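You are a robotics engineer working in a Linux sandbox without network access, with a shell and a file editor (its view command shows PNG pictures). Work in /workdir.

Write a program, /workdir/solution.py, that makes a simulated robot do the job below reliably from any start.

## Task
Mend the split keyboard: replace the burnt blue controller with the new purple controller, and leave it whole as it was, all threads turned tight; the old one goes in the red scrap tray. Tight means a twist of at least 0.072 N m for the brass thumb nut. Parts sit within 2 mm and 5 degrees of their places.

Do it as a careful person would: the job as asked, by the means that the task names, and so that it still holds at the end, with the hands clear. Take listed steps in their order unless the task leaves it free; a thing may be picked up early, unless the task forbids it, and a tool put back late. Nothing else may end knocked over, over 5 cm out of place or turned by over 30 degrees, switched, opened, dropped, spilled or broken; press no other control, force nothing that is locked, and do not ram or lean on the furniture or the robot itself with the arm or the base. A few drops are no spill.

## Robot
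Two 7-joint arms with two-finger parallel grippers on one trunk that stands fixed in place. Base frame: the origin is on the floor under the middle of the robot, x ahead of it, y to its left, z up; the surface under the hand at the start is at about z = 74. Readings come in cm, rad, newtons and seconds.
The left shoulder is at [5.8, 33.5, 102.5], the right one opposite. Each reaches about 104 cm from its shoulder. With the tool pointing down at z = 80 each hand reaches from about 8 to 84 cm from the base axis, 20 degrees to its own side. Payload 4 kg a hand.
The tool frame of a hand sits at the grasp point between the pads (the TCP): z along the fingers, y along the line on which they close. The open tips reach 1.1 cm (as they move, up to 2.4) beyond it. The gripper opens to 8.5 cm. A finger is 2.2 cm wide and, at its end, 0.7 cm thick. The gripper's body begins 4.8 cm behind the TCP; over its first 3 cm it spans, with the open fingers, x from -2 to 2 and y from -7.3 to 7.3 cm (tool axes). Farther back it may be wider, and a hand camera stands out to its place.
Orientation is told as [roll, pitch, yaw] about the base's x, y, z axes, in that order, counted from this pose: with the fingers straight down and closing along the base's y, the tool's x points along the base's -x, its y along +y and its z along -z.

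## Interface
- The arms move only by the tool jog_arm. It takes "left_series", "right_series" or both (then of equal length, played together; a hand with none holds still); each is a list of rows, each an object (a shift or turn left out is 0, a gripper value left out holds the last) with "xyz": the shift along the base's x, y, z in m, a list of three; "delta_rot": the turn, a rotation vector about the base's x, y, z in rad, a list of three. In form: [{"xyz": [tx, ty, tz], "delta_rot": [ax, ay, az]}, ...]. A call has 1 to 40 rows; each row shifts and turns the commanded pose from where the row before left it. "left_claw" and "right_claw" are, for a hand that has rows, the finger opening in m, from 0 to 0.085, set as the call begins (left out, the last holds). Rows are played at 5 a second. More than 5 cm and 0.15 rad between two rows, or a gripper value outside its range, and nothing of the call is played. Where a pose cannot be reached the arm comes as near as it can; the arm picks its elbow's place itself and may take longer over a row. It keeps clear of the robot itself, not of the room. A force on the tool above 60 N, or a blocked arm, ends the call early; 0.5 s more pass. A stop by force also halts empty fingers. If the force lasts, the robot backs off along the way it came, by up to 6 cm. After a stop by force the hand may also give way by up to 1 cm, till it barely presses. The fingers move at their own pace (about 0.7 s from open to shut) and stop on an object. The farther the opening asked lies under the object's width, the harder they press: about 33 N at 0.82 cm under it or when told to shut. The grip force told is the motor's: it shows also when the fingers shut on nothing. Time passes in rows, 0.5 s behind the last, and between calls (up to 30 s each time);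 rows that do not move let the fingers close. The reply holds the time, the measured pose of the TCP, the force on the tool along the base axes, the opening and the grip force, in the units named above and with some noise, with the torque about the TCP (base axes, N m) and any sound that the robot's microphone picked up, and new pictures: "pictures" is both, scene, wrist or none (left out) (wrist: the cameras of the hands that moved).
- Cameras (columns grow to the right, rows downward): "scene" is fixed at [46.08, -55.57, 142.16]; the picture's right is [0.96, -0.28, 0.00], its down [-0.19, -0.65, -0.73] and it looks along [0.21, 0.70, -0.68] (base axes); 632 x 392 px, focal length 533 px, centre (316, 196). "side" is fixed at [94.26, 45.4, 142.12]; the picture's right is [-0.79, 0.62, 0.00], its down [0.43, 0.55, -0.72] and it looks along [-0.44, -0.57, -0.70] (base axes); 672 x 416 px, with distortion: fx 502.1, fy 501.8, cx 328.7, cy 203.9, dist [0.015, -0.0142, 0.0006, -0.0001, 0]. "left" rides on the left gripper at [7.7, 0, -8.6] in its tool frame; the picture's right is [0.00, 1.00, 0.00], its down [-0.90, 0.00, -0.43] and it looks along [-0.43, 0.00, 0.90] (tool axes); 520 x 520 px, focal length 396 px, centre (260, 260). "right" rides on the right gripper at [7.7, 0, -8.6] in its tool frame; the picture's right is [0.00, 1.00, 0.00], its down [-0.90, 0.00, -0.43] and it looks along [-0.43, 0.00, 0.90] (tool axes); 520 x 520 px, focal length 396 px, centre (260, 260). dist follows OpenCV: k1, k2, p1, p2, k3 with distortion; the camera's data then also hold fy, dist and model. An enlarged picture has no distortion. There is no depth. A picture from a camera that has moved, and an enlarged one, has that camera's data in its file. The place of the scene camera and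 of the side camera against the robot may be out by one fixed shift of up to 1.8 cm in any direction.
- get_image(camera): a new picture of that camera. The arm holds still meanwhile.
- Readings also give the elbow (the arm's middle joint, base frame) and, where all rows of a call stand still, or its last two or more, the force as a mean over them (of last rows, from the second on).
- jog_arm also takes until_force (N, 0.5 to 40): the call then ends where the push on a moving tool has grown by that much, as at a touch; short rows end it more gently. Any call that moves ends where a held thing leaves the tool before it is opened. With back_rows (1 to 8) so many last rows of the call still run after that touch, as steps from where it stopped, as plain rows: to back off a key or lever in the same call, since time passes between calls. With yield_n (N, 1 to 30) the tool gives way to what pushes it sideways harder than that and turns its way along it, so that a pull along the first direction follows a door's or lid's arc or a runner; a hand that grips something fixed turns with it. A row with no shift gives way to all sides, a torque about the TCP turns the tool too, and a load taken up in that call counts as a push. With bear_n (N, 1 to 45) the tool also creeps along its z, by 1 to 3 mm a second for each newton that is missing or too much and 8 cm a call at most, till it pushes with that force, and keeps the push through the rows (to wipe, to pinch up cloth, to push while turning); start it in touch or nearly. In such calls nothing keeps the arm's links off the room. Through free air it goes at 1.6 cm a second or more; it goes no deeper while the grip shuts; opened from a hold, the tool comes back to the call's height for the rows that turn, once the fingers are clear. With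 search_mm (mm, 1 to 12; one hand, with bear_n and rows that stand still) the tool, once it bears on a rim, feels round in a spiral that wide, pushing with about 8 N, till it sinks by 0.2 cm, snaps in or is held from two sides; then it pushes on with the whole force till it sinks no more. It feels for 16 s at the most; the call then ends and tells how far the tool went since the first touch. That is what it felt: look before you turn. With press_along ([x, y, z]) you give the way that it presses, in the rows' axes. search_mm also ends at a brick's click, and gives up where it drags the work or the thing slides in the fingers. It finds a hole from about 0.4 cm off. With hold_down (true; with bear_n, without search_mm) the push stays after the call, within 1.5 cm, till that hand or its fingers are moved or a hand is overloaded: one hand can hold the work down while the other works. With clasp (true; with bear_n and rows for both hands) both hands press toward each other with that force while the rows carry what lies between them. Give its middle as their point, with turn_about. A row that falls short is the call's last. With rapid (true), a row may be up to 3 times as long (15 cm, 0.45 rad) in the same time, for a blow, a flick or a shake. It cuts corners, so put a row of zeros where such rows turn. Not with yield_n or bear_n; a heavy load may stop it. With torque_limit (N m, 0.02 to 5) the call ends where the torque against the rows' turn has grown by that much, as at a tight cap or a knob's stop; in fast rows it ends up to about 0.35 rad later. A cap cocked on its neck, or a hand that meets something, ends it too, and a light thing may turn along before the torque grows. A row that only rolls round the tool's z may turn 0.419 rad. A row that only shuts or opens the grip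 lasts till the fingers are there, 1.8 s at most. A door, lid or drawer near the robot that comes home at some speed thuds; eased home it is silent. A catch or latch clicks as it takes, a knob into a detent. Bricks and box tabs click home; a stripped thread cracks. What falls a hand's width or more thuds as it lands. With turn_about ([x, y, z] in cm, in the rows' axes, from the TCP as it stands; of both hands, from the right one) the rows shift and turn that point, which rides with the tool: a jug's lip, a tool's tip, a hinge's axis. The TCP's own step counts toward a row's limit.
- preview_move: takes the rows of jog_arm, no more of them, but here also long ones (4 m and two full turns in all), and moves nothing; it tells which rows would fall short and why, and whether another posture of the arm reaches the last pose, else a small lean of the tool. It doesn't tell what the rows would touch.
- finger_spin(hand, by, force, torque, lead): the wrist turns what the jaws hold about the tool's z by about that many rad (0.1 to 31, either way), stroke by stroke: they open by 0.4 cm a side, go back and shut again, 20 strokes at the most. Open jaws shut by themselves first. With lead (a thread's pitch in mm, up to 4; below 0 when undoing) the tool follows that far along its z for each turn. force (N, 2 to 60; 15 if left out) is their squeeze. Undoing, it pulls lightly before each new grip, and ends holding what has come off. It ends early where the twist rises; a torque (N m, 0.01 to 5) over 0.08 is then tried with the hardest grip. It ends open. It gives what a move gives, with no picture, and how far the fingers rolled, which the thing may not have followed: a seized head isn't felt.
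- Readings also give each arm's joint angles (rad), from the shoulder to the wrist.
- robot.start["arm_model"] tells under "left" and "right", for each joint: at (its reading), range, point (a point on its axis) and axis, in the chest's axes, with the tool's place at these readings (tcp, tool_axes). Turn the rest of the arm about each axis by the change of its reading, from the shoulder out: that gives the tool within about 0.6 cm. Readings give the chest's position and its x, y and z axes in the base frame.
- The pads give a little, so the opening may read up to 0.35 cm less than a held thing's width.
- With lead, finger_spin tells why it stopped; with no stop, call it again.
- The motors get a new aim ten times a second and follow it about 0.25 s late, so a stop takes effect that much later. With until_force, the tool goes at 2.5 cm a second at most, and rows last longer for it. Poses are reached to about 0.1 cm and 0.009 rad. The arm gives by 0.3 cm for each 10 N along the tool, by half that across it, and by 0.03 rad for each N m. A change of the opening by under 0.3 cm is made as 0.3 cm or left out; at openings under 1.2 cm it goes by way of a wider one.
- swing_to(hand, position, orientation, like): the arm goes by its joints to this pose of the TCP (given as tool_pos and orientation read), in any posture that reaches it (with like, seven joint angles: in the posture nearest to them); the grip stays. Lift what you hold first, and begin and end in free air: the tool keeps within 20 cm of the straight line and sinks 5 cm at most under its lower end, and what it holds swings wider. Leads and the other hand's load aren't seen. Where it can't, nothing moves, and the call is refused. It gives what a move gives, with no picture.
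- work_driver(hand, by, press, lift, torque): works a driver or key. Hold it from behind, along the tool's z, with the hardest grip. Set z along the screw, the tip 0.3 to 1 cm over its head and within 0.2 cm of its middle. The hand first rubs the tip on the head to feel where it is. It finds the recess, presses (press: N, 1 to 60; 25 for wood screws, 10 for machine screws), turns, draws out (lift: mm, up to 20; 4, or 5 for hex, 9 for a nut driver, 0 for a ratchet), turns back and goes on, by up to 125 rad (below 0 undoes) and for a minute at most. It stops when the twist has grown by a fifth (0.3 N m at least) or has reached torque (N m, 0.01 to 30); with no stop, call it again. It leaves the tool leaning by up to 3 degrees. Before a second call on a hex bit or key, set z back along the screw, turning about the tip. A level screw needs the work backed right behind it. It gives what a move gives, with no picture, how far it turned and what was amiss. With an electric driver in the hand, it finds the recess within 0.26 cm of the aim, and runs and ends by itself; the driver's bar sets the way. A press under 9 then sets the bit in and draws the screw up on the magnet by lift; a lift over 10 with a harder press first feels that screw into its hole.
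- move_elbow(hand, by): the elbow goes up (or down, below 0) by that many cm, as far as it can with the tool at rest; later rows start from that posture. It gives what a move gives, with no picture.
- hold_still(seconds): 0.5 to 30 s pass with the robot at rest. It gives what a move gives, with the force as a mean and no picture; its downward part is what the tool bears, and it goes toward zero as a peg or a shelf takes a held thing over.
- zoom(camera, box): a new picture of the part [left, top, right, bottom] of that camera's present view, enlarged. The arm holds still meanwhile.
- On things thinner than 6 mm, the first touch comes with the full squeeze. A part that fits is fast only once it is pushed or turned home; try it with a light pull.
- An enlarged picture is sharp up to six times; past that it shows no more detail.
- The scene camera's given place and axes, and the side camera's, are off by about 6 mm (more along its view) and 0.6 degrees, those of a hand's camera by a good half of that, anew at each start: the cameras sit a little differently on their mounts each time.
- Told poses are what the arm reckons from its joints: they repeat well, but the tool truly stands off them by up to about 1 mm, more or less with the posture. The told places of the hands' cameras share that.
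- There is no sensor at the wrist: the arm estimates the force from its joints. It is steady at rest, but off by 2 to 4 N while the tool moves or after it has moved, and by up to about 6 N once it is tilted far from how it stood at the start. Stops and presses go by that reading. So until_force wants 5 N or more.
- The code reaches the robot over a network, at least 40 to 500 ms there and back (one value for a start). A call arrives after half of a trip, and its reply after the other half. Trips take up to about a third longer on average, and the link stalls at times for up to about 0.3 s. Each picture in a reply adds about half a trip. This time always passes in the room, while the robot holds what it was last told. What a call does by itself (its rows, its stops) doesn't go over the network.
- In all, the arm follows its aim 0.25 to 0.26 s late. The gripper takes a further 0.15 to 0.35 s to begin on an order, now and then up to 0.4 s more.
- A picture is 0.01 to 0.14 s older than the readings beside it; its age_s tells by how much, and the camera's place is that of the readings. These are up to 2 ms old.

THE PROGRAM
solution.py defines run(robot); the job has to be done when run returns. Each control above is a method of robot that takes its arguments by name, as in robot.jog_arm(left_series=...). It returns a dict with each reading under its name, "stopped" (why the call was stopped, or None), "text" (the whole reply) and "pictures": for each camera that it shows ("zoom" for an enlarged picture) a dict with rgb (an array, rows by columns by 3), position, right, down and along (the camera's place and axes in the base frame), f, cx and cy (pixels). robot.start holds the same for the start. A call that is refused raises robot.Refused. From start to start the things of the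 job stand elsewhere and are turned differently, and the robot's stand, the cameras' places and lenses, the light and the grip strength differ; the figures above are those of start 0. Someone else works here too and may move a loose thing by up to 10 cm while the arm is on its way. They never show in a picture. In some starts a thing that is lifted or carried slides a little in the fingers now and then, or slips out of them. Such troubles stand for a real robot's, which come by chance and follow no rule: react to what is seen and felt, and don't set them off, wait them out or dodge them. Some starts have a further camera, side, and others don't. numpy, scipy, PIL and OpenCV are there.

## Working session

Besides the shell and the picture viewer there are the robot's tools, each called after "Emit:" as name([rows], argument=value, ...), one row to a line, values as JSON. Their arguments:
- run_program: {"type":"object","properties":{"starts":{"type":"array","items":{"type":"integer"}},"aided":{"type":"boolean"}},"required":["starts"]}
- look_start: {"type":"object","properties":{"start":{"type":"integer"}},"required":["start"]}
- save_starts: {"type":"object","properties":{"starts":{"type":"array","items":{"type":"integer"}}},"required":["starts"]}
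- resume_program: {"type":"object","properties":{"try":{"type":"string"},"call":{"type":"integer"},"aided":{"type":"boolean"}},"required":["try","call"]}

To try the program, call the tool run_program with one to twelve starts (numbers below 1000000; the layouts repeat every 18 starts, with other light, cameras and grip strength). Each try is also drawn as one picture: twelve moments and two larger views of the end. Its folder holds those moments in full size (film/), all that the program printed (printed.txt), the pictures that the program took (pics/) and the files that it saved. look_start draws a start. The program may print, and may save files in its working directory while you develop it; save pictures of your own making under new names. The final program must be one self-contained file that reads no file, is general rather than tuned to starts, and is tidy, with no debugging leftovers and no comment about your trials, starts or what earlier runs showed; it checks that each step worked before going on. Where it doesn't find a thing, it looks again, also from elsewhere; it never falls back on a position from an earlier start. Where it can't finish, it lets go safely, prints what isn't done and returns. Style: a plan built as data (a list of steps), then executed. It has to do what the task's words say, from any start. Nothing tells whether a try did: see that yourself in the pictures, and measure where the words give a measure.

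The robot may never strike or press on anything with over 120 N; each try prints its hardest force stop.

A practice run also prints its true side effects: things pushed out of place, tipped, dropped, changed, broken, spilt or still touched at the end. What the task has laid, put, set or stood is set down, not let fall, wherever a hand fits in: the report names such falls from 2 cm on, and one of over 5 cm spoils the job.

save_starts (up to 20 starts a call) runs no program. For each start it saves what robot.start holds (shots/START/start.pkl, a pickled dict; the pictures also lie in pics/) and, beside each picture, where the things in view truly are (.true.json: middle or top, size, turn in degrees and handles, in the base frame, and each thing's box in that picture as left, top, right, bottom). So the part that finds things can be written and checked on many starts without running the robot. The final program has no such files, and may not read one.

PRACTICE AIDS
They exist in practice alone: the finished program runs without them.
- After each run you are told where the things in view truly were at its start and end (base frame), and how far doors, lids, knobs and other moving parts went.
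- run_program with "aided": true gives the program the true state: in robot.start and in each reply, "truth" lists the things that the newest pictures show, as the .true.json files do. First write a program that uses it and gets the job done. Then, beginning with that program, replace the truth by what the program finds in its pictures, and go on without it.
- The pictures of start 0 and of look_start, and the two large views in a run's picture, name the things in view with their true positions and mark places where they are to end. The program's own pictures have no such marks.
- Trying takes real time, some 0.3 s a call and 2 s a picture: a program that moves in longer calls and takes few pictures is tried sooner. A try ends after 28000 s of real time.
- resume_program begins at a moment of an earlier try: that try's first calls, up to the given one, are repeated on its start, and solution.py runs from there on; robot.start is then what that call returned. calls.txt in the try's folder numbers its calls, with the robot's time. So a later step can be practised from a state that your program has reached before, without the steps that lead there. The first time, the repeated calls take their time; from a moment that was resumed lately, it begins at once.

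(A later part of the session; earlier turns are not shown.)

```bash
cd /workdir && cat dev/src/*job.py
```

```text
# ---------------------------------------------------------------- the job

TABLE_GUESS = 74.0
SHOULDER = np.array([5.8, -33.5])
LEFT_REST = pose(28, 48, 108)
SURVEY_POINTS = [(48, -28), (48, -4), (45, 17)]
CALIBRATION_POSES = [pose(yaw=yaw) @ pose(*place) for yaw in (0, -3.12)
                     for place in ((0, -2.5, 10.5), (-2, 4, 17), (1, 2.5, 10.5))]
THREAD_PITCH, THREAD_TRAVEL, STROKE = 0.07, 0.42, 5.0
TIGHTENING_TORQUES = (0.12, 0.12, 0.12, 0.1, 0.09)
STROKE_LEAD = THREAD_PITCH * STROKE / (2 * np.pi)
GOOD_FIT, HOME = 0.5, 0.05


class Job:
    def __init__(self, robot):
        self.robot = robot
        self.hand = Hand(robot, "right")
        self.camera = Camera(robot, self.hand)
        self.table = TABLE_GUESS
        self.fixtures, self.keys, self.surveys = {}, None, 0
        self.mounted = {NEAR_NUT, FAR_NUT, GUARD, DISPLAY, OLD_CONTROLLER}
        self.last_seen = {}                 # loose part: its pose, in the spares tray's axes
        self.first_rise = {}                # part: how high it seemed to stand before it was taken off
        self.held, self.grip = None, None   # the part in the fingers, and its pose in the hand's axes

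    @property
    def keyboard(self):
        return self.fixtures[KEYBOARD]

    @property
    def spares(self):
        return self.fixtures[SPARES]

    def over(self, frame, height):
        """An upright hand pose at a height over the table, turned with the pose where the wrist can."""
        yaw = heading(frame)
        return pose(*frame[:2, 3], self.table + height, yaw=yaw if -1.5 < yaw < 0.1 else 0)

    # ------------------------------------------------------------ getting about

    def clear_height(self, frame):
        """How high the hand has to be there for the fingers and their load to pass over everything."""
        sag, radius = 2.4, 6.0
        if self.held:
            tilt = np.arccos(np.clip((frame @ self.grip)[2, 2], -1, 1))
            radius = self.held.size[0] / 2 + 1.5
            sag = max(sag, self.held.size[2] - self.grip[2, 3]) + np.sin(min(tilt, 1.5)) * self.held.size[0] / 2
        if not self.fixtures:
            return self.table + sag + STUD_TOP + 0.8
        to_studs = min(apart(frame, self.keyboard @ pose(*stud)) for stud in STUDS)
        to_walls = min(apart(frame, self.keyboard @ pose(-1.2, 5.2)) - 9.5, apart(frame, self.fixtures[SCRAP]) - 7)
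        tops = [top - 0.8 * max(0.0, distance - radius - 1) for top, distance in
                ((STUD_TOP, to_studs), (SCRAP_RIM, to_walls), (TRAY_FLOOR + NEAR_NUT.size[2], 0))]
        return self.table + sag + max(tops) + 0.8

    def travel(self, goal, claw=None):
        """Up, across and down to a hand pose."""
        hand, pace = self.hand, 2.0 if self.held else 4.0

        def raised(frame):
            return at_height(frame, max(frame[2, 3], self.clear_height(frame)))

        start = raised(hand.aim)
        across = [raised(frame) for frame in hand.between(start, raised(goal), pace)]
        hand.follow(hand.between(hand.aim, start, pace / 2) + [start] + across + across[-1:]
                    + hand.between(across[-1], goal, pace / 2), claw)

    def carry(self, frame):
        """Brings the held part to a pose."""
        self.travel(frame @ inverse(self.grip))
        if apart(self.hand.pose @ self.grip, frame) > 0.3:
            self.hand.settle(frame @ inverse(self.grip))

    # ------------------------------------------------------------ looking

    def survey(self):
        """Finds the keyboard and both trays; each further look is taken from somewhere else."""
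        for _ in range(3):
            dx, dy = ((0, 0), (-7, 6), (4, -6))[self.surveys % 3]
            views = []
            for x, y in SURVEY_POINTS:
                self.travel(pose(x + dx, y + dy, self.table + 32), claw=None if self.held else Hand.OPEN)
                views.append(self.camera.wide())
            self.camera.balance(views)
            found = {fixture: recognise(fixture, views, self.table) for fixture in (KEYBOARD, SPARES, SCRAP)}
            missing = [fixture.name for fixture, frame in found.items() if frame is None]
            if not missing:
                self.fixtures = found
                return
            self.surveys += 1
        raise Trouble(f"not found: {', '.join(missing)}")

    def update(self, fixture):
        """Measures a fixture's pose anew from where the hand is; if it has gone, finds it and starts over."""
        view = self.camera.wide()
        if fixture is KEYBOARD:
            frame = self.keys.follow(view, self.keyboard)
        else:
            frame, share = fit(fixture.edges, [view], self.fixtures[fixture], (0.6, 0.6, 0, 0, 0, 0.03), step=0.2)
            frame = frame if share > 0.35 else None
        if frame is None:
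            self.survey()
            raise Trouble(f"the {fixture.name} was not where it had been")
        self.fixtures[fixture] = frame

    def sight(self, part, guess, spread):
        """A part's pose near a guess, seen from where the hand is, or None."""
        view = self.camera.close(guess, part.size[0] / 2 + 1)
        frame, share = fit(part.edges, [view], guess, np.multiply(spread, (1, 1, 1, 1, 1, not part.round)))
        return frame if share > GOOD_FIT else None

    def look_at_seat(self, part):
        """The pose of a part on or just over its seat, or None; its height is where the line of sight passes the seat."""
        self.travel(self.over(self.keyboard @ part.seat, 10.5), claw=max(4.0, part.width + 1.4))
        self.update(KEYBOARD)
        seat = self.keyboard @ part.seat
        frame = self.sight(part, seat @ pose(z=0.15), (0.15, 0.15, 0.4, 0.02, 0.05, 0.03))
        if frame is None:
            return None
        ray = (frame - self.hand.pose @ self.camera.mount)[:3, 3]
        return shifted(frame, *ray * ((seat - frame)[:2, 3] @ ray[:2]) / (ray[:2] @ ray[:2]))

    def seat_error(self, part, frame):
        """How far a pose is from the part's seat: sideways, upward, in angle."""
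        miss = step_between(self.keyboard @ part.seat, frame)
        turn = np.arccos(np.clip(frame[2, 2], -1, 1)) if part.round else np.linalg.norm(miss[3:])
        return np.linalg.norm(miss[:2]), miss[2], turn

    def whereabouts(self, part):
        return self.spares @ self.last_seen.get(part, pose(*part.spot[:2]))

    def note(self, part, frame):
        self.last_seen[part] = inverse(self.spares) @ frame

    def locate(self, part):
        """The pose of a loose part: looks where it was last, then over more and more of the table."""
        last, tried = self.whereabouts(part), []
        lookouts = [pose(last[0, 3] + dx, last[1, 3] - 3, self.table + z) for dx, z in ((0, 11), (-4, 24))] \
            + [pose(x + dx, y, self.table + 26) for dx in (4, -8) for x, y in SURVEY_POINTS]
        for lookout in lookouts:
            self.travel(lookout, claw=Hand.OPEN)
            level = pose(60, 0, self.table + TRAY_FLOOR + part.size[2])
            found = [place for place, length, width in patches([self.camera.wide()], part.colour, level, 55, 0.08, 0.4)
                     if 0.3 * part.size[0] < length < 1.5 * part.size[0] + 0.5 and width > 0.4]
            for place in sorted(found, key=lambda place: apart(place, last))[:4]:
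                if all(apart(place, other) > 1 for other in tried) and self.may_lie_at(part, place):
                    tried.append(place)
                    frame = self.examine(part, place)
                    if frame is not None:
                        self.note(part, frame)
                        return frame
        raise Trouble(f"the {part.name} is not to be found")

    def may_lie_at(self, part, place):
        """Leaves out what lies beyond reach, and the other nut."""
        twins = [other for other in self.last_seen if other.colour == part.colour and other is not part]
        return np.linalg.norm(place[:2, 3] - SHOULDER) < 78 \
            and all(apart(place, self.whereabouts(twin)) > 1.2 or twin in self.mounted for twin in twins)

    def examine(self, part, place):
        """The pose of the part at a patch of its colour, from two close views, or None."""
        views, half = [], part.size[0] / 2 + 1.8
        for side in (-3, 3):
            self.travel(pose(place[0, 3], place[1, 3] + side, self.table + 11), claw=Hand.OPEN)
            views.append(self.camera.close(place, half))
        masks = [view.mask(part.colour) for view in views]

        def overlap(level):
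            first, second = (view.from_above(mask, level, half + 2, half + 2, 0.06) for view, mask in zip(views, masks))
            return np.sum(first * second) / (np.sum(first + second) + 1)

        level = max((at_height(place, self.table + z) for z in np.arange(0.2, 6, 0.08)), key=overlap)
        found = patches(views, part.colour, level, half + 2, 0.04, 0.8)
        if not found:
            return None
        middle = max(found, key=lambda patch: patch[1] * patch[2] / (1 + apart(patch[0], place)))[0]
        turns = (0,) if part.round else (0, np.pi)
        spread = (0.17 * part.size[0] + 0.1, 0.35, 0.07, 0, 0, 0 if part.round else 0.1)
        guesses = [fit(part.edges, views, middle @ pose(z=0.3 * part.round, yaw=turn), spread)[0] for turn in turns]
        free = np.array([0.2, 0.2, 0.4, 0.1, 0.1, 0 if part.round else 0.1])
        frame, share = max((refine(part.edges, views, guess, guess, free) for guess in guesses), key=lambda r: r[1])
        return frame if share > GOOD_FIT else None

    def check_grip(self):
        """Measures how the part sits in the fingers."""
        part = self.held
        if not self.hand.holds(part.width):
            raise Trouble(f"the {part.name} is not in the fingers")
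        view = self.camera.close(self.hand.pose @ self.grip, part.size[0] / 2 + 0.8)
        spread = (0.55, 0.12, 0.4, 0.02, 0.2, 0 if part.round else 0.02)
        frame, share = fit(part.held_edges, [view], view.hand @ self.grip, spread)
        if share < GOOD_FIT:
            raise Trouble(f"the {part.name} does not show clearly in the fingers")
        self.grip = inverse(view.hand) @ frame

    # ------------------------------------------------------------ taking and letting go

    @staticmethod
    def usual_grip(part):
        x, depth = part.grip_at
        return pose(-x, 0, depth - fingertip_reach(part.width))

    def reach_for(self, part, frame):
        """Brings the open fingers down on both sides of a part."""
        goal = frame @ inverse(self.usual_grip(part))
        self.travel(shifted(goal, z=2.0), claw=part.width + 1.15)
        if part not in self.mounted and self.sight(part, frame, (0.2, 0.2, 0.1, 0.02, 0.05, 0.05)) is None:
            raise Trouble(f"the {part.name} is no longer where it was")
        self.hand.settle(shifted(goal, z=1.2))
        if self.hand.push(goal, force=9, pace=0.25) and self.hand.pose[2, 3] > goal[2, 3] + 0.15:
            raise Trouble(f"something is in the way beside the {part.name}")

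    def close_on(self, part):
        self.hand.set_claw(part.width - 0.85)
        if not self.hand.holds(part.width):
            raise Trouble(f"the fingers missed the {part.name}")
        self.held, self.grip = part, self.usual_grip(part)

    def let_go(self):
        """Opens the fingers and draws them out upward."""
        part, self.held = self.held, None
        self.note(part, self.hand.pose @ self.grip)
        self.hand.set_claw(part.width + 1.1)
        self.hand.move(self.hand.aim @ pose(z=2.0), pace=0.5)

    def take(self, part):
        """Gets a part into the fingers, from the keyboard or from wherever it lies."""
        if self.held is not part:
            frame = self.look_at_seat(part) if part in self.mounted else None
            if frame is None:
                self.mounted.discard(part)
                self.pick_up(part)
            else:
                rise = self.seat_error(part, frame)[1]
                rise -= self.first_rise.setdefault(part, rise)
                self.unscrew(part, rise) if part.round else self.pull_off(part)
        self.check_grip()

    def pick_up(self, part):
        frame = self.locate(part)
        if part is GUARD and abs(heading(frame)) > np.pi / 2:
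            frame = frame @ pose(yaw=np.pi)
        self.reach_for(part, pose(*frame[:3, 3], yaw=0 if part.round else heading(frame)))
        self.close_on(part)
        self.hand.lift(1.2, pace=0.3)

    def pull_off(self, part):
        self.reach_for(part, self.keyboard @ part.seat)
        self.close_on(part)
        self.hand.lift(1.5, pace=0.1)
        self.mounted.discard(part)

    def set_down(self, frame):
        """Lowers the held part from just over a pose until it is borne."""
        self.hand.move(shifted(frame, z=0.5) @ inverse(self.grip), pace=0.7)
        if not self.hand.lower(1.4, pace=0.1):
            raise Trouble(f"nothing bears the {self.held.name} there")
        self.let_go()

    # ------------------------------------------------------------ threads

    def on_stud(self, nut, rise):
        return pose(*(self.keyboard @ nut.seat)[:3, 3]) @ pose(z=rise)

    def strokes(self, nut, travel):
        """Runs a nut up (or down) its thread by at most `travel`, in long turns of the wrist."""
        ends = (-STROKE, 0.0) if travel > 0 else (0.0, -STROKE)
        for _ in range(int(abs(travel) / STROKE_LEAD)):
            self.hand.roll(ends[0] - self.hand.yaw, claw=nut.width + 0.9)
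            self.hand.roll(ends[1] - self.hand.yaw, claw=nut.width - 0.6)
            if not self.hand.holds(nut.width):
                raise Trouble(f"the fingers missed the {nut.name}")
        self.hand.roll(-self.hand.yaw, claw=nut.width + 0.9)

    def unscrew(self, nut, rise):
        self.reach_for(nut, self.on_stud(nut, THREAD_TRAVEL / 2))
        self.strokes(nut, max(0.0, THREAD_TRAVEL - max(0.0, rise)))
        self.hand.lift(THREAD_TRAVEL / 2)
        for _ in range(4):
            if "come off" in self.hand.spin(by=-20, lead=-10 * THREAD_PITCH):
                self.close_on(nut)
                self.hand.lift(1.2, pace=0.2)
                self.mounted.discard(nut)
                return
        raise Trouble(f"the {nut.name} does not come off")

    def start_thread(self, nut):
        """Gives the held nut its first turn on the stud, about its own axis."""
        axis = pose(*(self.hand.aim @ self.grip)[:3, 3])
        turns = np.linspace(0, -STROKE - self.hand.yaw, 41)[1:]
        self.hand.follow([axis @ pose(z=turn * STROKE_LEAD / STROKE, yaw=turn) @ inverse(axis) @ self.hand.aim
                          for turn in turns])

    def screw_down(self, nut, rise):
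        self.reach_for(nut, self.on_stud(nut, 0.1))
        self.strokes(nut, min(0.0, 0.02 - rise))
        for torque in TIGHTENING_TORQUES:
            if "torque asked" in self.hand.spin(by=20, lead=10 * THREAD_PITCH, torque=torque):
                return
        raise Trouble(f"the {nut.name} does not come tight")

    # ------------------------------------------------------------ mounting

    def offer(self, part, mouth, entered):
        """Lowers the held part onto its seat. It first meets the seat `mouth` over it, and is in at `entered`."""
        self.take(part)
        self.carry(shifted(self.keyboard @ part.seat, z=mouth + 0.45))
        for dx, dy in ((0, 0), (0, 0), (0.05, 0), (-0.05, 0), (0, 0.05), (0, -0.05)):
            self.update(KEYBOARD)
            self.check_grip()
            seat = self.keyboard @ part.seat @ pose(dx, dy)
            self.hand.settle(shifted(seat, z=mouth + 0.2) @ inverse(self.grip))
            touched = self.hand.push(shifted(seat, z=-0.7) @ inverse(self.grip), force=8)
            rise = self.seat_error(part, self.hand.pose @ self.grip)[1]
            if touched and rise < entered:
                return rise
            self.hand.lift(mouth + 0.45 - rise, pace=0.25)
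        raise Trouble(f"the {part.name} does not find its place")

    def rise_of(self, part, most):
        """How much higher a part stands than at first. One that is askew, or over `most`, counts as loose."""
        frame = self.look_at_seat(part)
        if frame is not None:
            sideways, rise, turn = self.seat_error(part, frame)
            rise -= self.first_rise.get(OLD_CONTROLLER if part is NEW_CONTROLLER else part, 0.0)
            if sideways < 0.15 and -0.3 < rise < most and turn < 0.1:
                return rise
        self.mounted.discard(part)
        self.note(part, self.keyboard @ part.seat)
        raise Trouble(f"the {part.name} is not in its place")

    # ------------------------------------------------------------ the steps of the plan

    def clear_left_arm(self):
        Hand(self.robot, "left").move(LEFT_REST, pace=4.0)

    def calibrate(self):
        """Feels the height of a nut, then sets the camera right by views of both nuts."""
        hand, nut = self.hand, NEAR_NUT
        self.travel(self.over(self.keyboard, 13), claw=Hand.OPEN)
        keyboard, share = fit(KEYBOARD.edges, [self.camera.wide()], self.keyboard, (1, 1, 0, 0, 0, 0.04), step=0.2)
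        if share < GOOD_FIT:
            self.survey()
            raise Trouble("the keyboard was not where it had been")
        self.travel(self.over(keyboard @ nut.seat, NUT_TOP + 3.9), claw=0.0)
        if not hand.lower(2.8, pace=0.1):
            raise Trouble("the fingertips did not meet the nut")
        keyboard = at_height(keyboard, hand.pose[2, 3] - fingertip_reach(0) - NUT_TOP)
        hand.lift(2.0)
        shots = []
        for lookout in CALIBRATION_POSES:
            self.travel(pose(*keyboard[:3, 3]) @ lookout, claw=Hand.OPEN)
            shots.append((hand.pose, self.camera.zoom(keyboard @ pose(z=NUT_TOP), 5.2)))
        self.fixtures[KEYBOARD] = self.camera.calibrate(shots, keyboard)
        self.table = keyboard[2, 3]
        self.fixtures = {fixture: at_height(frame, self.table) for fixture, frame in self.fixtures.items()}
        self.travel(self.over(self.keyboard @ pose(0, 2), 12))
        self.keys = KeyTracker(self.camera.wide(), self.keyboard)

    def lay_aside(self, part):
        self.take(part)

        def spot():
            x, y, bearing = part.spot
            frame = self.spares @ pose(x, y, bearing + part.size[2])
            return frame if part is GUARD else pose(*frame[:3, 3], yaw=min(0.0, heading(frame)))

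        self.carry(shifted(spot(), z=2.6))
        self.update(SPARES)
        self.check_grip()
        self.set_down(spot())
        self.travel(self.over(spot(), 8), claw=part.width + 2)
        if self.sight(part, self.whereabouts(part), (0.4, 0.4, 0.1, 0, 0, 0.1)) is None:
            raise Trouble(f"the {part.name} does not lie where it was put")

    def discard(self, part):
        self.take(part)
        away = self.fixtures[SCRAP][:2, 3] - SHOULDER
        bearing = np.arctan2(away[1], away[0])
        lean = np.clip((np.linalg.norm(away) - 69) / 30, 0, 0.7)

        def spot():
            frame = pose(*self.fixtures[SCRAP][:2, 3], self.table + TRAY_FLOOR, yaw=bearing)
            return frame @ pose(-1.0, 0, part.size[2] + 1.5 * np.sin(lean), pitch=-lean)

        self.carry(shifted(spot(), z=3.0))
        self.update(SCRAP)
        self.check_grip()
        self.set_down(spot())
        self.hand.lift(4.0)
        inside = [place for place, length, _ in patches([self.camera.wide()], part.colour,
                                                       self.fixtures[SCRAP] @ pose(z=1), 4, 0.06, 0.5) if length > 1]
        if not inside:
            raise Trouble(f"the {part.name} does not show in the scrap tray")

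    def plug_in(self, part):
        if part not in self.mounted:
            self.hand.snapped = False
            self.offer(part, mouth=0.35, entered=0.26)
            self.mounted.add(part)
            self.hand.press_till_snap()
            self.let_go()
        if self.rise_of(part, most=0.3) > HOME or not self.hand.snapped:
            self.hand.snapped = False
            self.travel(self.keyboard @ part.seat @ pose(part.grip_at[0] - 0.15, 0, fingertip_reach(0) + 1.0), claw=0.0)
            self.hand.lower(1.4)
            self.hand.press_till_snap()
            if self.rise_of(part, most=0.3) > HOME:
                raise Trouble(f"the {part.name} is not home")

    def set_on_studs(self, part):
        if part not in self.mounted:
            self.offer(part, mouth=1.2, entered=0.2)
            self.mounted.add(part)
            self.let_go()
        self.rise_of(part, most=0.25)

    def screw_on(self, nut):
        if nut not in self.mounted:
            self.offer(nut, mouth=0.9, entered=0.7)
            self.start_thread(nut)
            self.mounted.add(nut)
            self.let_go()
        self.screw_down(nut, self.rise_of(nut, most=0.6))
        if self.rise_of(nut, most=0.6) > 0.1:
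            raise Trouble(f"the {nut.name} is tight but not down on the guard")

    def withdraw(self):
        self.travel(pose(45, -20, self.table + 28), claw=Hand.OPEN)

    # ------------------------------------------------------------ after trouble

    def regroup(self):
        """Brings what the job believes in line with the fingers, and gets them free."""
        hand = self.hand
        hand.reply = self.robot.hold_still(seconds=0.5)
        hand.anchor()
        if self.held and not hand.holds(self.held.width):
            self.note(self.held, hand.pose @ self.grip)
            self.held = None
        elif self.held in self.mounted:
            self.let_go()
        if not self.held:
            hand.set_claw(min(Hand.OPEN, hand.reading("finger_gap") + 1.0))
            hand.lift(3.0)

    def give_up(self):
        """Puts down what the fingers hold, and gets clear."""
        if self.held:
            spot = self.spares @ pose(*self.held.spot[:2], self.held.spot[2] + self.held.size[2])
            self.carry(shifted(spot, z=2.6))
            self.set_down(spot)
        self.withdraw()


# What is to be done, the step that does it, and the parts that it is done with.
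PLAN = [
    ("move the left arm aside", Job.clear_left_arm),
    ("find the keyboard and the trays", Job.survey),
    ("calibrate the hand camera", Job.calibrate),
    ("take off the near thumb nut", Job.lay_aside, NEAR_NUT),
    ("take off the far thumb nut", Job.lay_aside, FAR_NUT),
    ("take off the guard", Job.lay_aside, GUARD),
    ("unplug the display", Job.lay_aside, DISPLAY),
    ("put the burnt controller in the scrap tray", Job.discard, OLD_CONTROLLER),
    ("plug in the new controller", Job.plug_in, NEW_CONTROLLER),
    ("plug in the display", Job.plug_in, DISPLAY),
    ("put the guard back", Job.set_on_studs, GUARD),
    ("screw the near thumb nut tight", Job.screw_on, NEAR_NUT),
    ("screw the far thumb nut tight", Job.screw_on, FAR_NUT),
    ("withdraw the hand", Job.withdraw),
]
ATTEMPTS = 5


def attempt(robot, label, action, *arguments):
    try:
        action(*arguments)
    except (Trouble, robot.Refused) as trouble:
        print(f"{label}: {trouble}")
        return False
    return True


def run(robot):
    job = Job(robot)
    for index, (label, step, *parts) in enumerate(PLAN):
        for _ in range(ATTEMPTS):
            if attempt(robot, label, step, job, *parts):
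                break
            attempt(robot, "freeing the hand", job.regroup)
        else:
            attempt(robot, "letting go", job.give_up)
            print("Not done:", "; ".join(label for label, *_ in PLAN[index:]))
            return
    print("The keyboard is mended.")
```

```bash
cd /workdir && cat dev/hooks.py && echo ------- && cat dev/x_drop.py && echo ------- && cat dev/mkresume.py && echo ------- && cat dev/ds.py && echo ------ && cat dev/t1.py && echo ----- && cat dev/ed.py dev/build.sh dev/sum.sh && ls runs
```

```text
# ================= DEV HOOKS =================
import builtins, pickle, traceback, functools, json
np.set_printoptions(precision=3, suppress=True, linewidth=200)
_LOG = open('log.txt', 'w'); _S = {'job': None, 'n': 0, 'truth': {}, 'calls': 0}
def _log(*a):
    j = _S['job']; builtins.print('%6.1f #%d' % (j.hand.reply.get('t', 0) if j else 0, _S['calls']), *a, file=_LOG, flush=True)
def print(*a):
    _log('PRINT', *a); builtins.print(*[str(x)[:150] for x in a])
def _six(T): return np.r_[T[:3, 3], np.degrees(Rotation.from_matrix(T[:3, :3]).as_euler('xyz'))].round(3)
def _fmt(x):
    if isinstance(x, np.ndarray) and x.shape == (4, 4): return str(_six(x))
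    if isinstance(x, (Part, Fixture)): return x.name
    if isinstance(x, float): return '%.3f' % x
    if isinstance(x, tuple): return '(' + ', '.join(map(_fmt, x)) + ')'
    return str(x)[:60]
_view_init = View.__init__
def _vi(self, picture, hand, mount, gains):
    _view_init(self, picture, hand, mount, gains); self.told = camera_pose(picture)
    _S.setdefault('views', []).append(dict(call=_S['calls'], hand=hand, told=self.told, mount=mount, gains=gains, f=picture['f'], cx=picture['cx'])); pickle.dump(_S['views'], open('views.pkl', 'wb'))
View.__init__ = _vi
_fit = fit
def fit(model, views, guess, spread, step=0.08, **k):
    T, s = _fit(model, views, guess, spread, step, **k); _S['n'] += 1
    import sys; who = sys._getframe(1).f_code.co_name
    if who in ('calibrate', 'recognise', '<listcomp>', '<genexpr>') and s > .5: return T, s
    _log('   fit', _S['n'], who, 'share %.2f' % s, 'd', step_between(guess, T))
    if who in ('check_grip', 'sight', 'update', 'examine') and (s < .62 or _S.get('all')):
        ims = []
        for v in views:
            im = np.ascontiguousarray(np.clip((v.rgb / 255) ** .7 * 255, 0, 255).astype(np.uint8)[:, :, ::-1])
            pl, px, inw = outline(model, T, v); m = match_edges(model, T, v, 3); e = edge_errors(m, T, v); good = {tuple(p) for p, x in zip(m[0], e) if abs(x) < 2}
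            for p, q in zip(px, pl): cv2.circle(im, tuple(int(x) for x in np.rint(np.clip(p, -1e4, 1e4) * 8)), 10, (0, 255, 0) if tuple(q) in good else (0, 0, 255), -1, cv2.LINE_AA, 3)
            ims.append(im)
        cv2.imwrite('fit%03d.jpg' % _S['n'], np.hstack(ims))
    return T, s
def _wrap(cls, name, after=None):
    f = getattr(cls, name)
    @functools.wraps(f)
    def g(self, *a, **k):
        if after is None: _log(name, *map(_fmt, a))
        r = f(self, *a, **k)
        if after: _log('  ', name, *[_fmt(x) for x in a if not isinstance(x, (list, np.ndarray))], '->', after(self, r))
        return r
    setattr(cls, name, g)
def _hand(h, r): return '%s pos %s F %s gap %s/%s %s' % (_fmt(r), _six(h.pose), h.reading('contact_force'), h.reading('finger_gap'), h.reading('grip_force'), [l for l in h.reply['text'].split('\n') if 'heard' in l or 'reach' in l or 'fingers' in l])
for _n in ('push', 'spin', 'lift'): _wrap(Hand, _n, _hand)
_wrap(Job, 'strokes', lambda j, r: _hand(j.hand, None))
_wrap(Job, 'start_thread', lambda j, r: _hand(j.hand, None))
_wrap(Job, 'close_on', lambda j, r: _hand(j.hand, None))
_wrap(Job, 'check_grip', lambda j, r: _six(j.grip))
_wrap(Job, 'update', lambda j, r: {f.name[:6]: _six(T)[[0, 1, 5]].tolist() for f, T in j.fixtures.items()})
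_wrap(Job, 'survey', lambda j, r: {f.name[:6]: _six(T)[[0, 1, 5]].tolist() for f, T in j.fixtures.items()})
for _n in ('seat_error', 'locate', 'examine', 'offer'): _wrap(Job, _n, lambda j, r: _fmt(r))
_wrap(Job, 'look_at_seat', lambda j, r: None if r is None else _six(inverse(j.keyboard) @ r))
_wrap(Camera, 'calibrate', lambda c, r: (_six(r), _six(inverse(c.told_mount) @ c.mount), c.offset[:3, 3]))
_attempt = attempt
def attempt(robot, label, action, *a):
    _log('==', label)
    j = _S['job']
    try: pickle.dump(_state(j), open('state%04d.pkl' % _S['calls'], 'wb'))
    except Exception as e: _log('nostate', e)
    return _attempt(robot, label, action, *a)
def _state(j):
    return dict(table=j.table, fixtures={f.name: T for f, T in j.fixtures.items()}, letters=j.keys and j.keys.letters, mounted=[p.name for p in j.mounted], last={p.name: T for p, T in j.last_seen.items()},
                first={p.name: r for p, r in j.first_rise.items()}, held=j.held and j.held.name, grip=j.grip, zero=j.hand.wrist_zero, on_tool=j.camera.told_mount, offset=j.camera.offset, mount=j.camera.mount, gains=j.camera.gains, lens={k: v for k, v in j.camera.lens.items() if k != 'rgb'})
class _Robot:
    def __init__(s, r): s.r = r; s.Refused = r.Refused; s.start = r.start
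    def __getattr__(s, n):
        def call(**k):
            r = getattr(s.r, n)(**k); _S['calls'] += 1
            if r.get('stopped') and 'as much as was asked' not in r['stopped']: _log('   STOP', n, r['stopped'][:150])
            if 'heard' in r.get('text', ''): _log('   HEARD', [l for l in r['text'].split('\n') if 'heard' in l])
            for t in r.get('truth', []):
                if 'centre' not in t or 'leaflet' in t['name']: continue
                key = (t['name'], tuple(t['centre']), t.get('yaw'), t.get('tilt'))
                if key not in _S['truth']: _S['truth'][key] = 1; _log('      TRUE', t['name'][:16], t['centre'], t.get('yaw'), t.get('tilt'))
            return r
        return call
_job_init = Job.__init__
def _ji(self, robot):
    _job_init(self, robot); _S['job'] = self
Job.__init__ = _ji
_run = run
def run(robot):
    try: _run(_Robot(robot))
    except Exception: _log(traceback.format_exc()); builtins.print(traceback.format_exc()[-700:])
-------
# forced drops + data set
class _Skip(Exception): pass
_KEY={'near thumb nut':'brass','far thumb nut':'brass','guard':'green','display':'red disp','burnt controller':'burnt','new controller':'new purple'}
def _carry(self, frame):
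    hand=self.hand; part=self.held; rng=np.random.default_rng(int(abs(hand.pose[0,3])*1e4+hand.reply['t']*100))
    got=[]; f=hand.follow; hand.follow=lambda frames,claw=None: got.append(frames)
    self.travel(frame @ inverse(self.grip)); del hand.follow
    frames=got[0]; d=np.array([apart(x,frames[0]) for x in frames]); k=int(np.argmax(d>rng.uniform(0.05,0.9)*d[-1]))
    k=max(k-1,1); hand.play(frames[:k]); hand.play(frames[k:k+4],claw=part.width+0.35); self.held=None
    at=frames[k]@self.grip; hand.lift(6,pace=2)
    self.travel(pose(at[0,3]-4,at[1,3],self.table+25),claw=8.5)
    r=self.robot.get_image(camera='right'); c=[t for t in r['truth'] if t['name'].startswith(_KEY[part.name]) and 'centre' in t]
    c=[t for t in c if not(part.round and t['centre'][2]>78.1 and t['tilt']==0)]
    if not c: _log('DROP',part.name,'lost'); raise _Skip
    t=min(c,key=lambda t:np.hypot(*(at[:2,3]-t['centre'][:2]))); place=pose(*t['centre'])
    rel=(inverse(self.keyboard)@place)[:3,3]; rt=(inverse(self.spares)@place)[:3,3]
    _log('DROP',part.name,'from h %.1f'%(at[2,3]-self.table-part.size[2]),'went %.1f'%apart(at,place),'kb',rel.round(1),'tray',rt[:2].round(1),'yaw',t['yaw'],'tilt',t['tilt'])
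    pics=[r['pictures']['right']]
    for dx,dy in ((0,-4),(0,4),(-6,0)):
        self.travel(pose(place[0,3]+dx,place[1,3]+dy,self.table+11)); pics.append(self.camera.zoom(place,part.size[0]/2+1.8))
    cam=self.camera
    pickle.dump(dict(part=part.name,truth=t,table=self.table,fix={f.name:T for f,T in self.fixtures.items()},at=at,views=[(p,cam.offset@camera_pose(p)@inverse(cam.told_mount),cam.mount,cam.gains) for p in pics]),open('drop_%s.pkl'%part.name.replace(' ','_'),'wb'))
    raise _Skip
Job.carry=_carry
_att2=attempt
def attempt(robot,label,action,*a):
    try: return _att2(robot,label,action,*a)
    except _Skip: return True
PLAN[:]=PLAN[:9]
ATTEMPTS=2
def print(*a): _log('PRINT',*a)
-------
import sys,base64,pickle
# mkresume.py runfolder call [body.py] -> /tmp/r.py : restores the job state; body defines go(job) or PLAN is run from label
run,call=sys.argv[1],int(sys.argv[2])
b=base64.b64encode(open(f'/workdir/runs/{run}/state{call:04d}.pkl','rb').read()).decode()
label=[l.split('== ')[1].strip() for l in open(f'/workdir/runs/{run}/log.txt') if f' #{call} == ' in l][-1]
open('/tmp/r.py','w').write(f'''
import base64
_ST=pickle.loads(base64.b64decode("{b}")); _LABEL={label!r}
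def _restore(robot):
    st=_ST; P={{p.name:p for p in (NEAR_NUT,FAR_NUT,GUARD,DISPLAY,OLD_CONTROLLER,NEW_CONTROLLER)}}; F={{f.name:f for f in (KEYBOARD,SPARES,SCRAP)}}
    r=robot.r.hold_still(seconds=0.5); r=dict(r); r['pictures']={{'right':robot.r.get_image(camera='right')['pictures']['right']}}; robot.start=r
    j=Job(robot); j.table=st['table']; j.fixtures={{F[k]:v for k,v in st['fixtures'].items()}}
    if st['letters']: j.keys=KeyTracker.__new__(KeyTracker); j.keys.letters=st['letters']
    j.mounted={{P[n] for n in st['mounted']}}; j.last_seen={{P[k]:v for k,v in st['last'].items()}}; j.first_rise={{P[k]:v for k,v in st.get('first',{{}}).items()}}; j.held=st['held'] and P[st['held']]; j.grip=st['grip']
    j.hand.wrist_zero=st['zero']; j.hand.anchor(); j.camera.told_mount=st['on_tool']; j.camera.offset=st['offset']; j.camera.mount=st['mount']; j.camera.gains=st['gains']
    _S['calls']={call}+2
    return j
def run(robot):
    global Job,PLAN
    robot=_Robot(robot)
    try:
        j=_restore(robot)
        if 'go' in globals(): return go(j)
        PLAN[:]=PLAN[[s[0] for s in PLAN].index(_LABEL):]
        Job=lambda robot:j
        _run(robot)
    except Exception: _log(traceback.format_exc()); builtins.print(traceback.format_exc()[-700:])
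''')
print(label)
-------
import json,glob,sys,os,pickle,time
for _f in sorted(glob.glob('/workdir/dev/src/[a-c]_*.py')): exec(open(_f).read())
np.set_printoptions(precision=2,suppress=True,linewidth=170)
PARTS={p.name:p for p in (NEAR_NUT,FAR_NUT,GUARD,DISPLAY,OLD_CONTROLLER,NEW_CONTROLLER)}
def load(f):
    d=pickle.load(open(f,'rb')); d['V']=[View(*v) for v in d['views']]; d['P']=PARTS[d['part']]; d['tag']=f.split('start')[1].replace('/drop_',' ')[:-4]; d['tag']=d['tag'][:9]+d['tag'][-3:]; return d
def cases(pat='*',runs='023'): return [load(f) for f in sorted(glob.glob('/workdir/runs/%s_*/drop_%s.pkl'%(runs,pat)))]
def show(v): return np.ascontiguousarray(np.clip((v.rgb/255)**0.75*255,0,255).astype(np.uint8)[:,:,::-1])
def six(T): return np.r_[T[:3,3],np.degrees(Rotation.from_matrix(T[:3,:3]).as_euler('xyz'))]
def sheet(ims,cols,out='/tmp/a.png',sc=1):
    h=max(i.shape[0] for i in ims);w=max(i.shape[1] for i in ims); M=np.zeros((-(-len(ims)//cols)*h,cols*w,3),np.uint8)
    for k,i in enumerate(ims): M[k//cols*h:k//cols*h+i.shape[0],k%cols*w:k%cols*w+i.shape[1]]=i
    cv2.imwrite(out,cv2.resize(M,None,fx=sc,fy=sc,interpolation=cv2.INTER_AREA))
def label(im,t): cv2.putText(im,t,(3,16),0,0.55,(0,0,0),3); cv2.putText(im,t,(3,16),0,0.55,(0,255,255),1); return im
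from PIL import Image
def runviews(run):
    """Views of a run, by call number (pictures are matched in order)."""
    vs=pickle.load(open('/workdir/runs/%s/views.pkl'%run,'rb')); out={}
    js=[(f,json.load(open(f))) for f in sorted(glob.glob('/workdir/runs/%s/pics/*.json'%run)) if 'true' not in f]
    for v in vs:
        for f,j in js:
            if 'position' in j and np.allclose(j['position'],v['told'][:3,3],atol=0.011) and abs(j['f']-v['f'])<0.5 and abs(j['cx']-v['cx'])<0.5:
                out[v['call']]=lambda f=f,j=j,v=v: View(dict(j,rgb=np.array(Image.open(f[:-5]+'.png').convert('RGB'))),v['hand'],v['mount'],v['gains']); break
    return out
def state(run,call):
    f=[f for f in sorted(glob.glob('/workdir/runs/%s/state*.pkl'%run)) if int(f[-8:-4])>=call][0]; return pickle.load(open(f,'rb'))
def grid(v,F,hx,hy,cell,cx=0,cy=0):
    im=v.from_above(v.rgb,F@pose(cx,cy),hx,hy,cell); im=np.ascontiguousarray(np.clip((im/255)**.75*255,0,255).astype(np.uint8)[:,:,::-1])
    for x in range(int(cx-hx),int(cx+hx)+1):
        r=int((x-cx)/cell+len(im)//2); cv2.putText(im,str(x),(2,r+4),0,.35,(0,0,255),1)
        for y in range(int(cy-hy),int(cy+hy)+1):
            c=int((y-cy)/cell+im.shape[1]//2); cv2.circle(im,(c,r),1,(255,0,255),-1)
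    for y in range(int(cy-hy),int(cy+hy)+1):
        c=int((y-cy)/cell+im.shape[1]//2); cv2.putText(im,str(y),(c-5,12),0,.35,(0,0,255),1)
    return im
------
exec(open('/workdir/dev/ds.py').read())
from multiprocessing import Pool
pat=sys.argv[1] if len(sys.argv)>1 else '*'; runs=sys.argv[2] if len(sys.argv)>2 else '023'
files=sorted(glob.glob('/workdir/runs/%s_*/drop_%s.pkl'%(runs,pat)),key=lambda f:(f.split('drop_')[1].replace('near','far')[:5],f))
_refine=refine; LAST={}
def refine(*a):
    r=_refine(*a); LAST['share']=max(LAST.get('share',0),r[1]); return r
def one(f):
    d=load(f); t=d['truth']; P=d['P']; near=d.get('place',pose(*t['centre'])); t0=time.time(); LAST.clear()
    S=[s for s in (Silhouette(v,P.colour,near) for v in d['V'][-3:]) if s.outline is not None]
    if len(S)<2: return d['tag']+' noblob',None,True
    place=pose(*meeting_point([s.line_of_sight() for s in S]))
    F=find_pose(P,S,place); none=F is None
    if none: F=fit_solids(P.solids,P.middle,P.size,S,place)
    zc={'b':-0.55,'g':-0.15,'r':-0.27,'p':-0.245}['p' if P.colour=='blue' else P.colour[0]]
    c=(F@pose(z=zc))[:3,3]-t['centre']; tl=np.degrees(tilt(F)); yaw=np.degrees(heading(F))-90
    dy=0 if P.round else np.degrees(wrapped(np.radians(yaw-t['yaw']),np.pi if P is GUARD or tl>120 else 2*np.pi))
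    bad=none or np.linalg.norm(c)>0.3 or abs(tl-t['tilt'])>12 or (abs(dy)>10 and not 60<tl<120)
    txt='%s d %s tilt %d/%d dyaw %d agree %s edge %.2f %.1fs %s'%(d['tag'].ljust(12),c,tl,t['tilt'],dy,np.array([s.agreement(P.solids,F) for s in S]),LAST.get('share',0),time.time()-t0,'NONE' if none else 'BAD' if bad else '')
    ims=[]
    for s in S:
        im=show(s.view); cv=cv2.resize(s.draw(P.solids,F),None,fx=3,fy=3,interpolation=cv2.INTER_NEAREST)
        for k,col in ((1,(0,255,0)),(2,(0,0,255)),(3,(255,0,255))): cv2.drawContours(im,cv2.findContours(np.uint8(cv==k),cv2.RETR_LIST,cv2.CHAIN_APPROX_SIMPLE)[0],-1,col,1)
        cv2.drawContours(im,cv2.findContours(np.uint8(s.view.mask(P.colour)),cv2.RETR_LIST,cv2.CHAIN_APPROX_SIMPLE)[0],-1,(255,255,0),1)
        ims.append(im[60:460,60:460])
    return txt,label(np.hstack(ims),txt[:60]),bad
with Pool(2) as p: R=p.map(one,files)
for r in R:
    if r[2] or os.environ.get('ALL'): print(r[0])
print(len(R),'cases',sum(r[2] for r in R),'bad')
B=[r[1] for r in R if r[2] and r[1] is not None]; k=int(os.environ.get("K",0))
if B: sheet(B[k:k+10],2,sc=0.65)
-----
def sub(p,pairs):
    p='/workdir/dev/'+p; s=open(p).read()
    for a,b in pairs:
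        assert s.count(a)==1,(p,a,s.count(a))
        s=s.replace(a,b)
    open(p,'w').write(s)
def cut(p,start,end,new):
    p='/workdir/dev/'+p; s=open(p).read(); i=s.index(start); k=s.index(end,i) if end else len(s)
    open(p,'w').write(s[:i]+new+s[k:])
R='src/e_grasp.py'
G,V,P,H,J='src/a_geometry.py','src/b_vision.py','src/c_parts.py','src/d_hand.py','src/f_job.py'
#!/bin/bash
# build.sh [final] [extra files...]
cd /workdir
if [ "$1" = final ]; then cat dev/src/*.py > solution.py; else cat dev/src/*.py dev/hooks.py "$@" > solution.py; fi
python -c "import ast;ast.parse(open('/workdir/solution.py').read())" && wc -l solution.py
#!/bin/bash
# sum.sh runfolders...
for r in "$@"; do echo "=== $r"; grep -E "PRINT|Traceback|Error|HEARD.*(thud|crack|clat)" $r/log.txt | cut -c1-160; 
python - $r <<'PY'
import re,sys
L=open(sys.argv[1]+'/log.txt').read().split('\n')
print('  offers', ' '.join('%s:%s'%(m.group(1)[:4],m.group(2)) for l in L for m in [re.search(r'seat_error (.*) -> \(\S+ (\S+),',l)] if m and m.group(1)))
print('  lowfits', ' '.join('%s/%s:%s'%m.groups() for l in L for m in [re.search(r'fit (\d+) (\w+) share (\S+)',l)] if m and float(m.group(3))<0.6 and m.group(2) not in ('recognise',)))
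print('  slides', ' '.join('%s@%s:%s'%(m.group(1),l.split()[1],m.group(2)) for l in L for m in [re.search(r'fit (\d+) check_grip share \S+ d \[(.*)\]',l)] if m and (max(abs(float(x)) for x in m.group(2).split()[:3])>0.22 or max(abs(float(x)) for x in m.group(2).split()[3:])>0.04)))
PY
done
002_start0
003_start0
004_start0
005_start0
006_start0
007_start0
008_start0
009_start0
010_start0
011_start0
012_start0
013_start1
013_start12
013_start14
013_start15
013_start2
013_start22
013_start27
013_start7
014_start0
014_start7
015_start0
015_start7
016_start7
017_start7
018_start4
018_start7
019_start4
019_start7
020_start7
021_start0
021_start15
021_start3
021_start5
022_start1
022_start10
022_start11
022_start12
022_start13
022_start14
022_start16
022_start17
022_start2
022_start6
022_start8
022_start9
023_start18
023_start19
023_start20
023_start21
023_start23
023_start24
023_start25
023_start26
023_start28
023_start29
023_start30
023_start31
024_start32
024_start33
024_start34
024_start35
024_start36
024_start37
024_start38
024_start39
024_start40
024_start41
024_start42
024_start43
025_start35
026_start35
027_start35
```

```bash
cd /workdir && grep -h "DROP" runs/023_*/log.txt | sed 's/.*DROP //' | sort | cut -c1-120; grep -h "too hard" runs/02[4-7]_start35/log.txt | cut -c1-260 | head -3
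```

```text
burnt controller from h 3.7 went 1.4 kb [-6.  20.7  1. ] tray [-9.5 36.3] yaw -51.0 tilt 0
burnt controller from h 3.9 went 6.6 kb [-10.   23.6   1. ] tray [-12.4  38.5] yaw -11.0 tilt 0
burnt controller from h 4.0 went 4.3 kb [ 1.2 23.6  1.1] tray [-4.9 43.8] yaw 95.0 tilt 0
burnt controller from h 4.2 went 2.6 kb [ 0.1 18.5  0.3] tray [-12.6  34.1] yaw 52.0 tilt 173
burnt controller from h 4.6 went 4.2 kb [ 0.7 15.2  0.4] tray [-0.4 35.5] yaw 96.0 tilt 173
burnt controller from h 4.7 went 0.8 kb [ 1.4 10.9  2.7] tray [-3.3 28.1] yaw -56.0 tilt 0
burnt controller from h 4.9 went 0.6 kb [-2.3  7.3  2.7] tray [-8.  30.2] yaw -41.0 tilt 81
burnt controller from h 4.9 went 0.9 kb [-0.8  6.3  2.7] tray [-7.4 21.9] yaw -77.0 tilt 0
burnt controller from h 5.0 went 3.3 kb [-0.4  2.4  2. ] tray [-2.8 22.9] yaw 75.0 tilt 149
burnt controller from h 5.2 went 0.2 kb [0.5 5.8 2.6] tray [-10.5  26.4] yaw -88.0 tilt 0
burnt controller from h 5.5 went 0.7 kb [0.8 2.4 1.7] tray [-3.3 23.1] yaw -86.0 tilt 0
burnt controller from h 5.5 went 1.9 kb [-0.3  2.   1.8] tray [-10.1  19.9] yaw 76.0 tilt 171
display from h 3.5 went 0.7 kb [ -3.3 -14.    1.2] tray [-2.8  2.2] yaw 86.0 tilt 108
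display from h 3.7 went 0.8 kb [ -2.3 -15.5   1.1] tray [-3.7  4.9] yaw -20.0 tilt 5
display from h 3.7 went 2.4 kb [ -2.3 -11.4   0.9] tray [-5.6  7.2] yaw -84.0 tilt 11
display from h 3.8 went 0.1 kb [ -0.5 -11.4   1.2] tray [-4.2  4.6] yaw -96.0 tilt 0
display from h 3.8 went 0.9 kb [ -2.9 -17.6   1.8] tray [-3.8  5.6] yaw -98.0 tilt 15
display from h 4.0 went 2.6 kb [-3.4 -8.1  0.9] tray [-4.5  8.5] yaw 93.0 tilt 180
display from h 4.4 went 2.6 kb [-2.2 -9.7  0.9] tray [-6.8  6.4] yaw 142.0 tilt 179
display from h 4.8 went 0.6 kb [-0.7 -6.3  0.6] tray [-3.4 13.9] yaw -90.0 tilt 0
display from h 4.8 went 7.2 kb [ -5.  -11.7   0.8] tray [-5.8  8.3] yaw 78.0 tilt 180
display from h 4.9 went 0.8 kb [-0.1 -4.2  0.8] tray [-0.7 11.4] yaw -128.0 tilt 19
display from h 5.5 went 2.4 kb [-0.7 -4.3  0.5] tray [-4.1 16.3] yaw 116.0 tilt 180
display from h 5.5 went 6.7 kb [-2.7 -8.   0.4] tray [-7.  12.6] yaw -119.0 tilt 0
far thumb nut from h 3.6 went 1.4 kb [  4.  -17.7   0.8] tray [3.8 3.4] yaw -85.0 tilt 0
far thumb nut from h 3.8 went 0.2 kb [  2.1 -17.7   0.8] tray [1.7 6.3] yaw -95.0 tilt 0
far thumb nut from h 4.0 went 0.9 kb [  3.6 -12.7   0.9] tray [3.2 5.3] yaw -78.0 tilt 0
far thumb nut from h 4.3 went 6.4 kb [ 0.8 -8.6  0.5] tray [-1.8 15.2] yaw -65.0 tilt 0
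far thumb nut from h 4.5 went 0.6 kb [ 2.6 -8.5  0.9] tray [2.5 8.4] yaw -72.0 tilt 0
far thumb nut from h 4.5 went 1.3 kb [  5.4 -10.1   0.9] tray [1.5 6.9] yaw -75.0 tilt 0
far thumb nut from h 4.5 went 9.7 kb [  3.2 -20.3   1. ] tray [2.1 0.5] yaw 64.0 tilt 180
far thumb nut from h 4.7 went 0.9 kb [ 3.5 -8.   0.9] tray [3.1 7.8] yaw -83.0 tilt 0
far thumb nut from h 5.1 went 6.2 kb [  6.4 -12.9   1.2] tray [3.7 8.5] yaw 22.0 tilt 90
far thumb nut from h 5.2 went 0.3 kb [ 3.2 -6.6  0.4] tray [-3.1 14. ] yaw -58.0 tilt 0
far thumb nut from h 5.4 went 0.0 kb [ 3.6 -5.   0.5] tray [ 2.3 15.3] yaw -60.0 tilt 0
far thumb nut from h 5.4 went 5.2 kb [  5.8 -10.    1.1] tray [1.  8.5] yaw -128.0 tilt 90
guard from h 4.1 went 0.3 kb [  0.9 -20.    1.1] tray [ 1.8 -2.4] yaw -100.0 tilt 16
guard from h 4.3 went 0.6 kb [  1.  -17.7   0.5] tray [ 1.9 -1. ] yaw -98.0 tilt 0
guard from h 4.4 went 1.0 kb [ -1.9 -20.3   0.4] tray [-0.6  2.1] yaw -111.0 tilt 0
guard from h 4.5 went 0.8 kb [  2.7 -17.8   0.5] tray [1.3 2.5] yaw -90.0 tilt 0
guard from h 4.5 went 0.9 kb [  1.2 -15.5   0.5] tray [1.4 0.2] yaw -90.0 tilt 0
guard from h 4.7 went 0.1 kb [  2.6 -13.4   0.5] tray [-0.8  3.1] yaw -99.0 tilt 0
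guard from h 4.9 went 0.9 kb [  1.6 -14.3   0.6] tray [-0.2  6.2] yaw -95.0 tilt 0
guard from h 4.9 went 2.5 kb [  1.6 -16.1   1.1] tray [-0.8  4.8] yaw -70.0 tilt 18
guard from h 5.0 went 2.0 kb [  0.4 -13.    0.9] tray [-3.3  4. ] yaw -107.0 tilt 14
guard from h 5.9 went 1.0 kb [-1.3 -4.1  1. ] tray [-8.1 14.1] yaw -90.0 tilt 30
guard from h 6.0 went 1.2 kb [ 0.7 -6.9  0.7] tray [-0.7 13.7] yaw -81.0 tilt 19
guard from h 6.0 went 2.4 kb [-0.6 -6.1  0.8] tray [-3.8 17.3] yaw 81.0 tilt 161
near thumb nut from h 3.5 went 2.8 kb [ -0.2 -15.4   0.8] tray [-1.3  7.3] yaw -96.0 tilt 180
near thumb nut from h 3.6 went 0.1 kb [  3.6 -11.2   1.2] tray [2.1 9.1] yaw -171.0 tilt 90
near thumb nut from h 3.8 went 0.8 kb [ 2.6 -8.6  0.9] tray [2.5 8.4] yaw -72.0 tilt 0
near thumb nut from h 3.9 went 1.3 kb [ 1.9 -8.9  0.4] tray [ 0.7 11.9] yaw -74.0 tilt 0
near thumb nut from h 3.9 went 1.6 kb [ 5.9 -9.9  1.1] tray [1.  8.5] yaw -128.0 tilt 90
near thumb nut from h 3.9 went 12.2 kb [  4.8 -22.5   0.9] tray [ 2.9 -1.3] yaw -166.0 tilt 0
near thumb nut from h 4.2 went 1.6 kb [ 2.1 -5.7  0.5] tray [ 0.5 11.9] yaw 50.0 tilt 180
near thumb nut from h 4.7 went 0.8 kb [ 0.8 -8.6  0.5] tray [-1.8 15.2] yaw -65.0 tilt 0
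near thumb nut from h 5.2 went 0.3 kb [-1.4 -2.1  1.8] tray [-2.1 13.5] yaw -48.0 tilt 0
near thumb nut from h 5.7 went 0.2 kb [-2.  -0.   4.6] tray [-7.5 15.6] yaw 43.0 tilt 90
near thumb nut lost
near thumb nut lost
new controller from h 3.0 went 0.5 kb [-2.3 -7.5  1. ] tray [-2.7  7.9] yaw -97.0 tilt 0
new controller from h 3.0 went 2.3 kb [ -2.6 -14.1   0.7] tray [-4.1  7.3] yaw 102.0 tilt 173
new controller from h 3.2 went 4.1 kb [-3.3 -4.1  0.9] tray [-5.2 12.6] yaw -71.0 tilt 87
new controller from h 3.9 went 4.3 kb [-2.3 -3.   0.9] tray [-4.1 17.3] yaw -91.0 tilt 87
new controller from h 4.0 went 1.4 kb [-0.6 -3.9  0.6] tray [-1.3 12.5] yaw -90.0 tilt 0
new controller from h 4.5 went 2.5 kb [ 0.7 -3.2  1.3] tray [-6.9 15.8] yaw -90.0 tilt 30
new controller from h 4.9 went 0.4 kb [ 1.  -5.3  1.3] tray [-5.  11.5] yaw -18.0 tilt 45
 371.6 #107    STOP finger_spin it turns too hard, or the strokes slip, at about 0.30 N m
 435.3 #107    spin -> it turns too hard, or the strokes slip, at about 0.30 N m pos [ 58.53   -1.47   80.96    0.917  -0.516 -92.189] F [0.2, 0.8, 0.0] gap 2.48/0.0 ['fingers rolled: -4.067']
 435.3 #108    STOP finger_spin it turns too hard, or the strokes slip, at about 0.30 N m
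```

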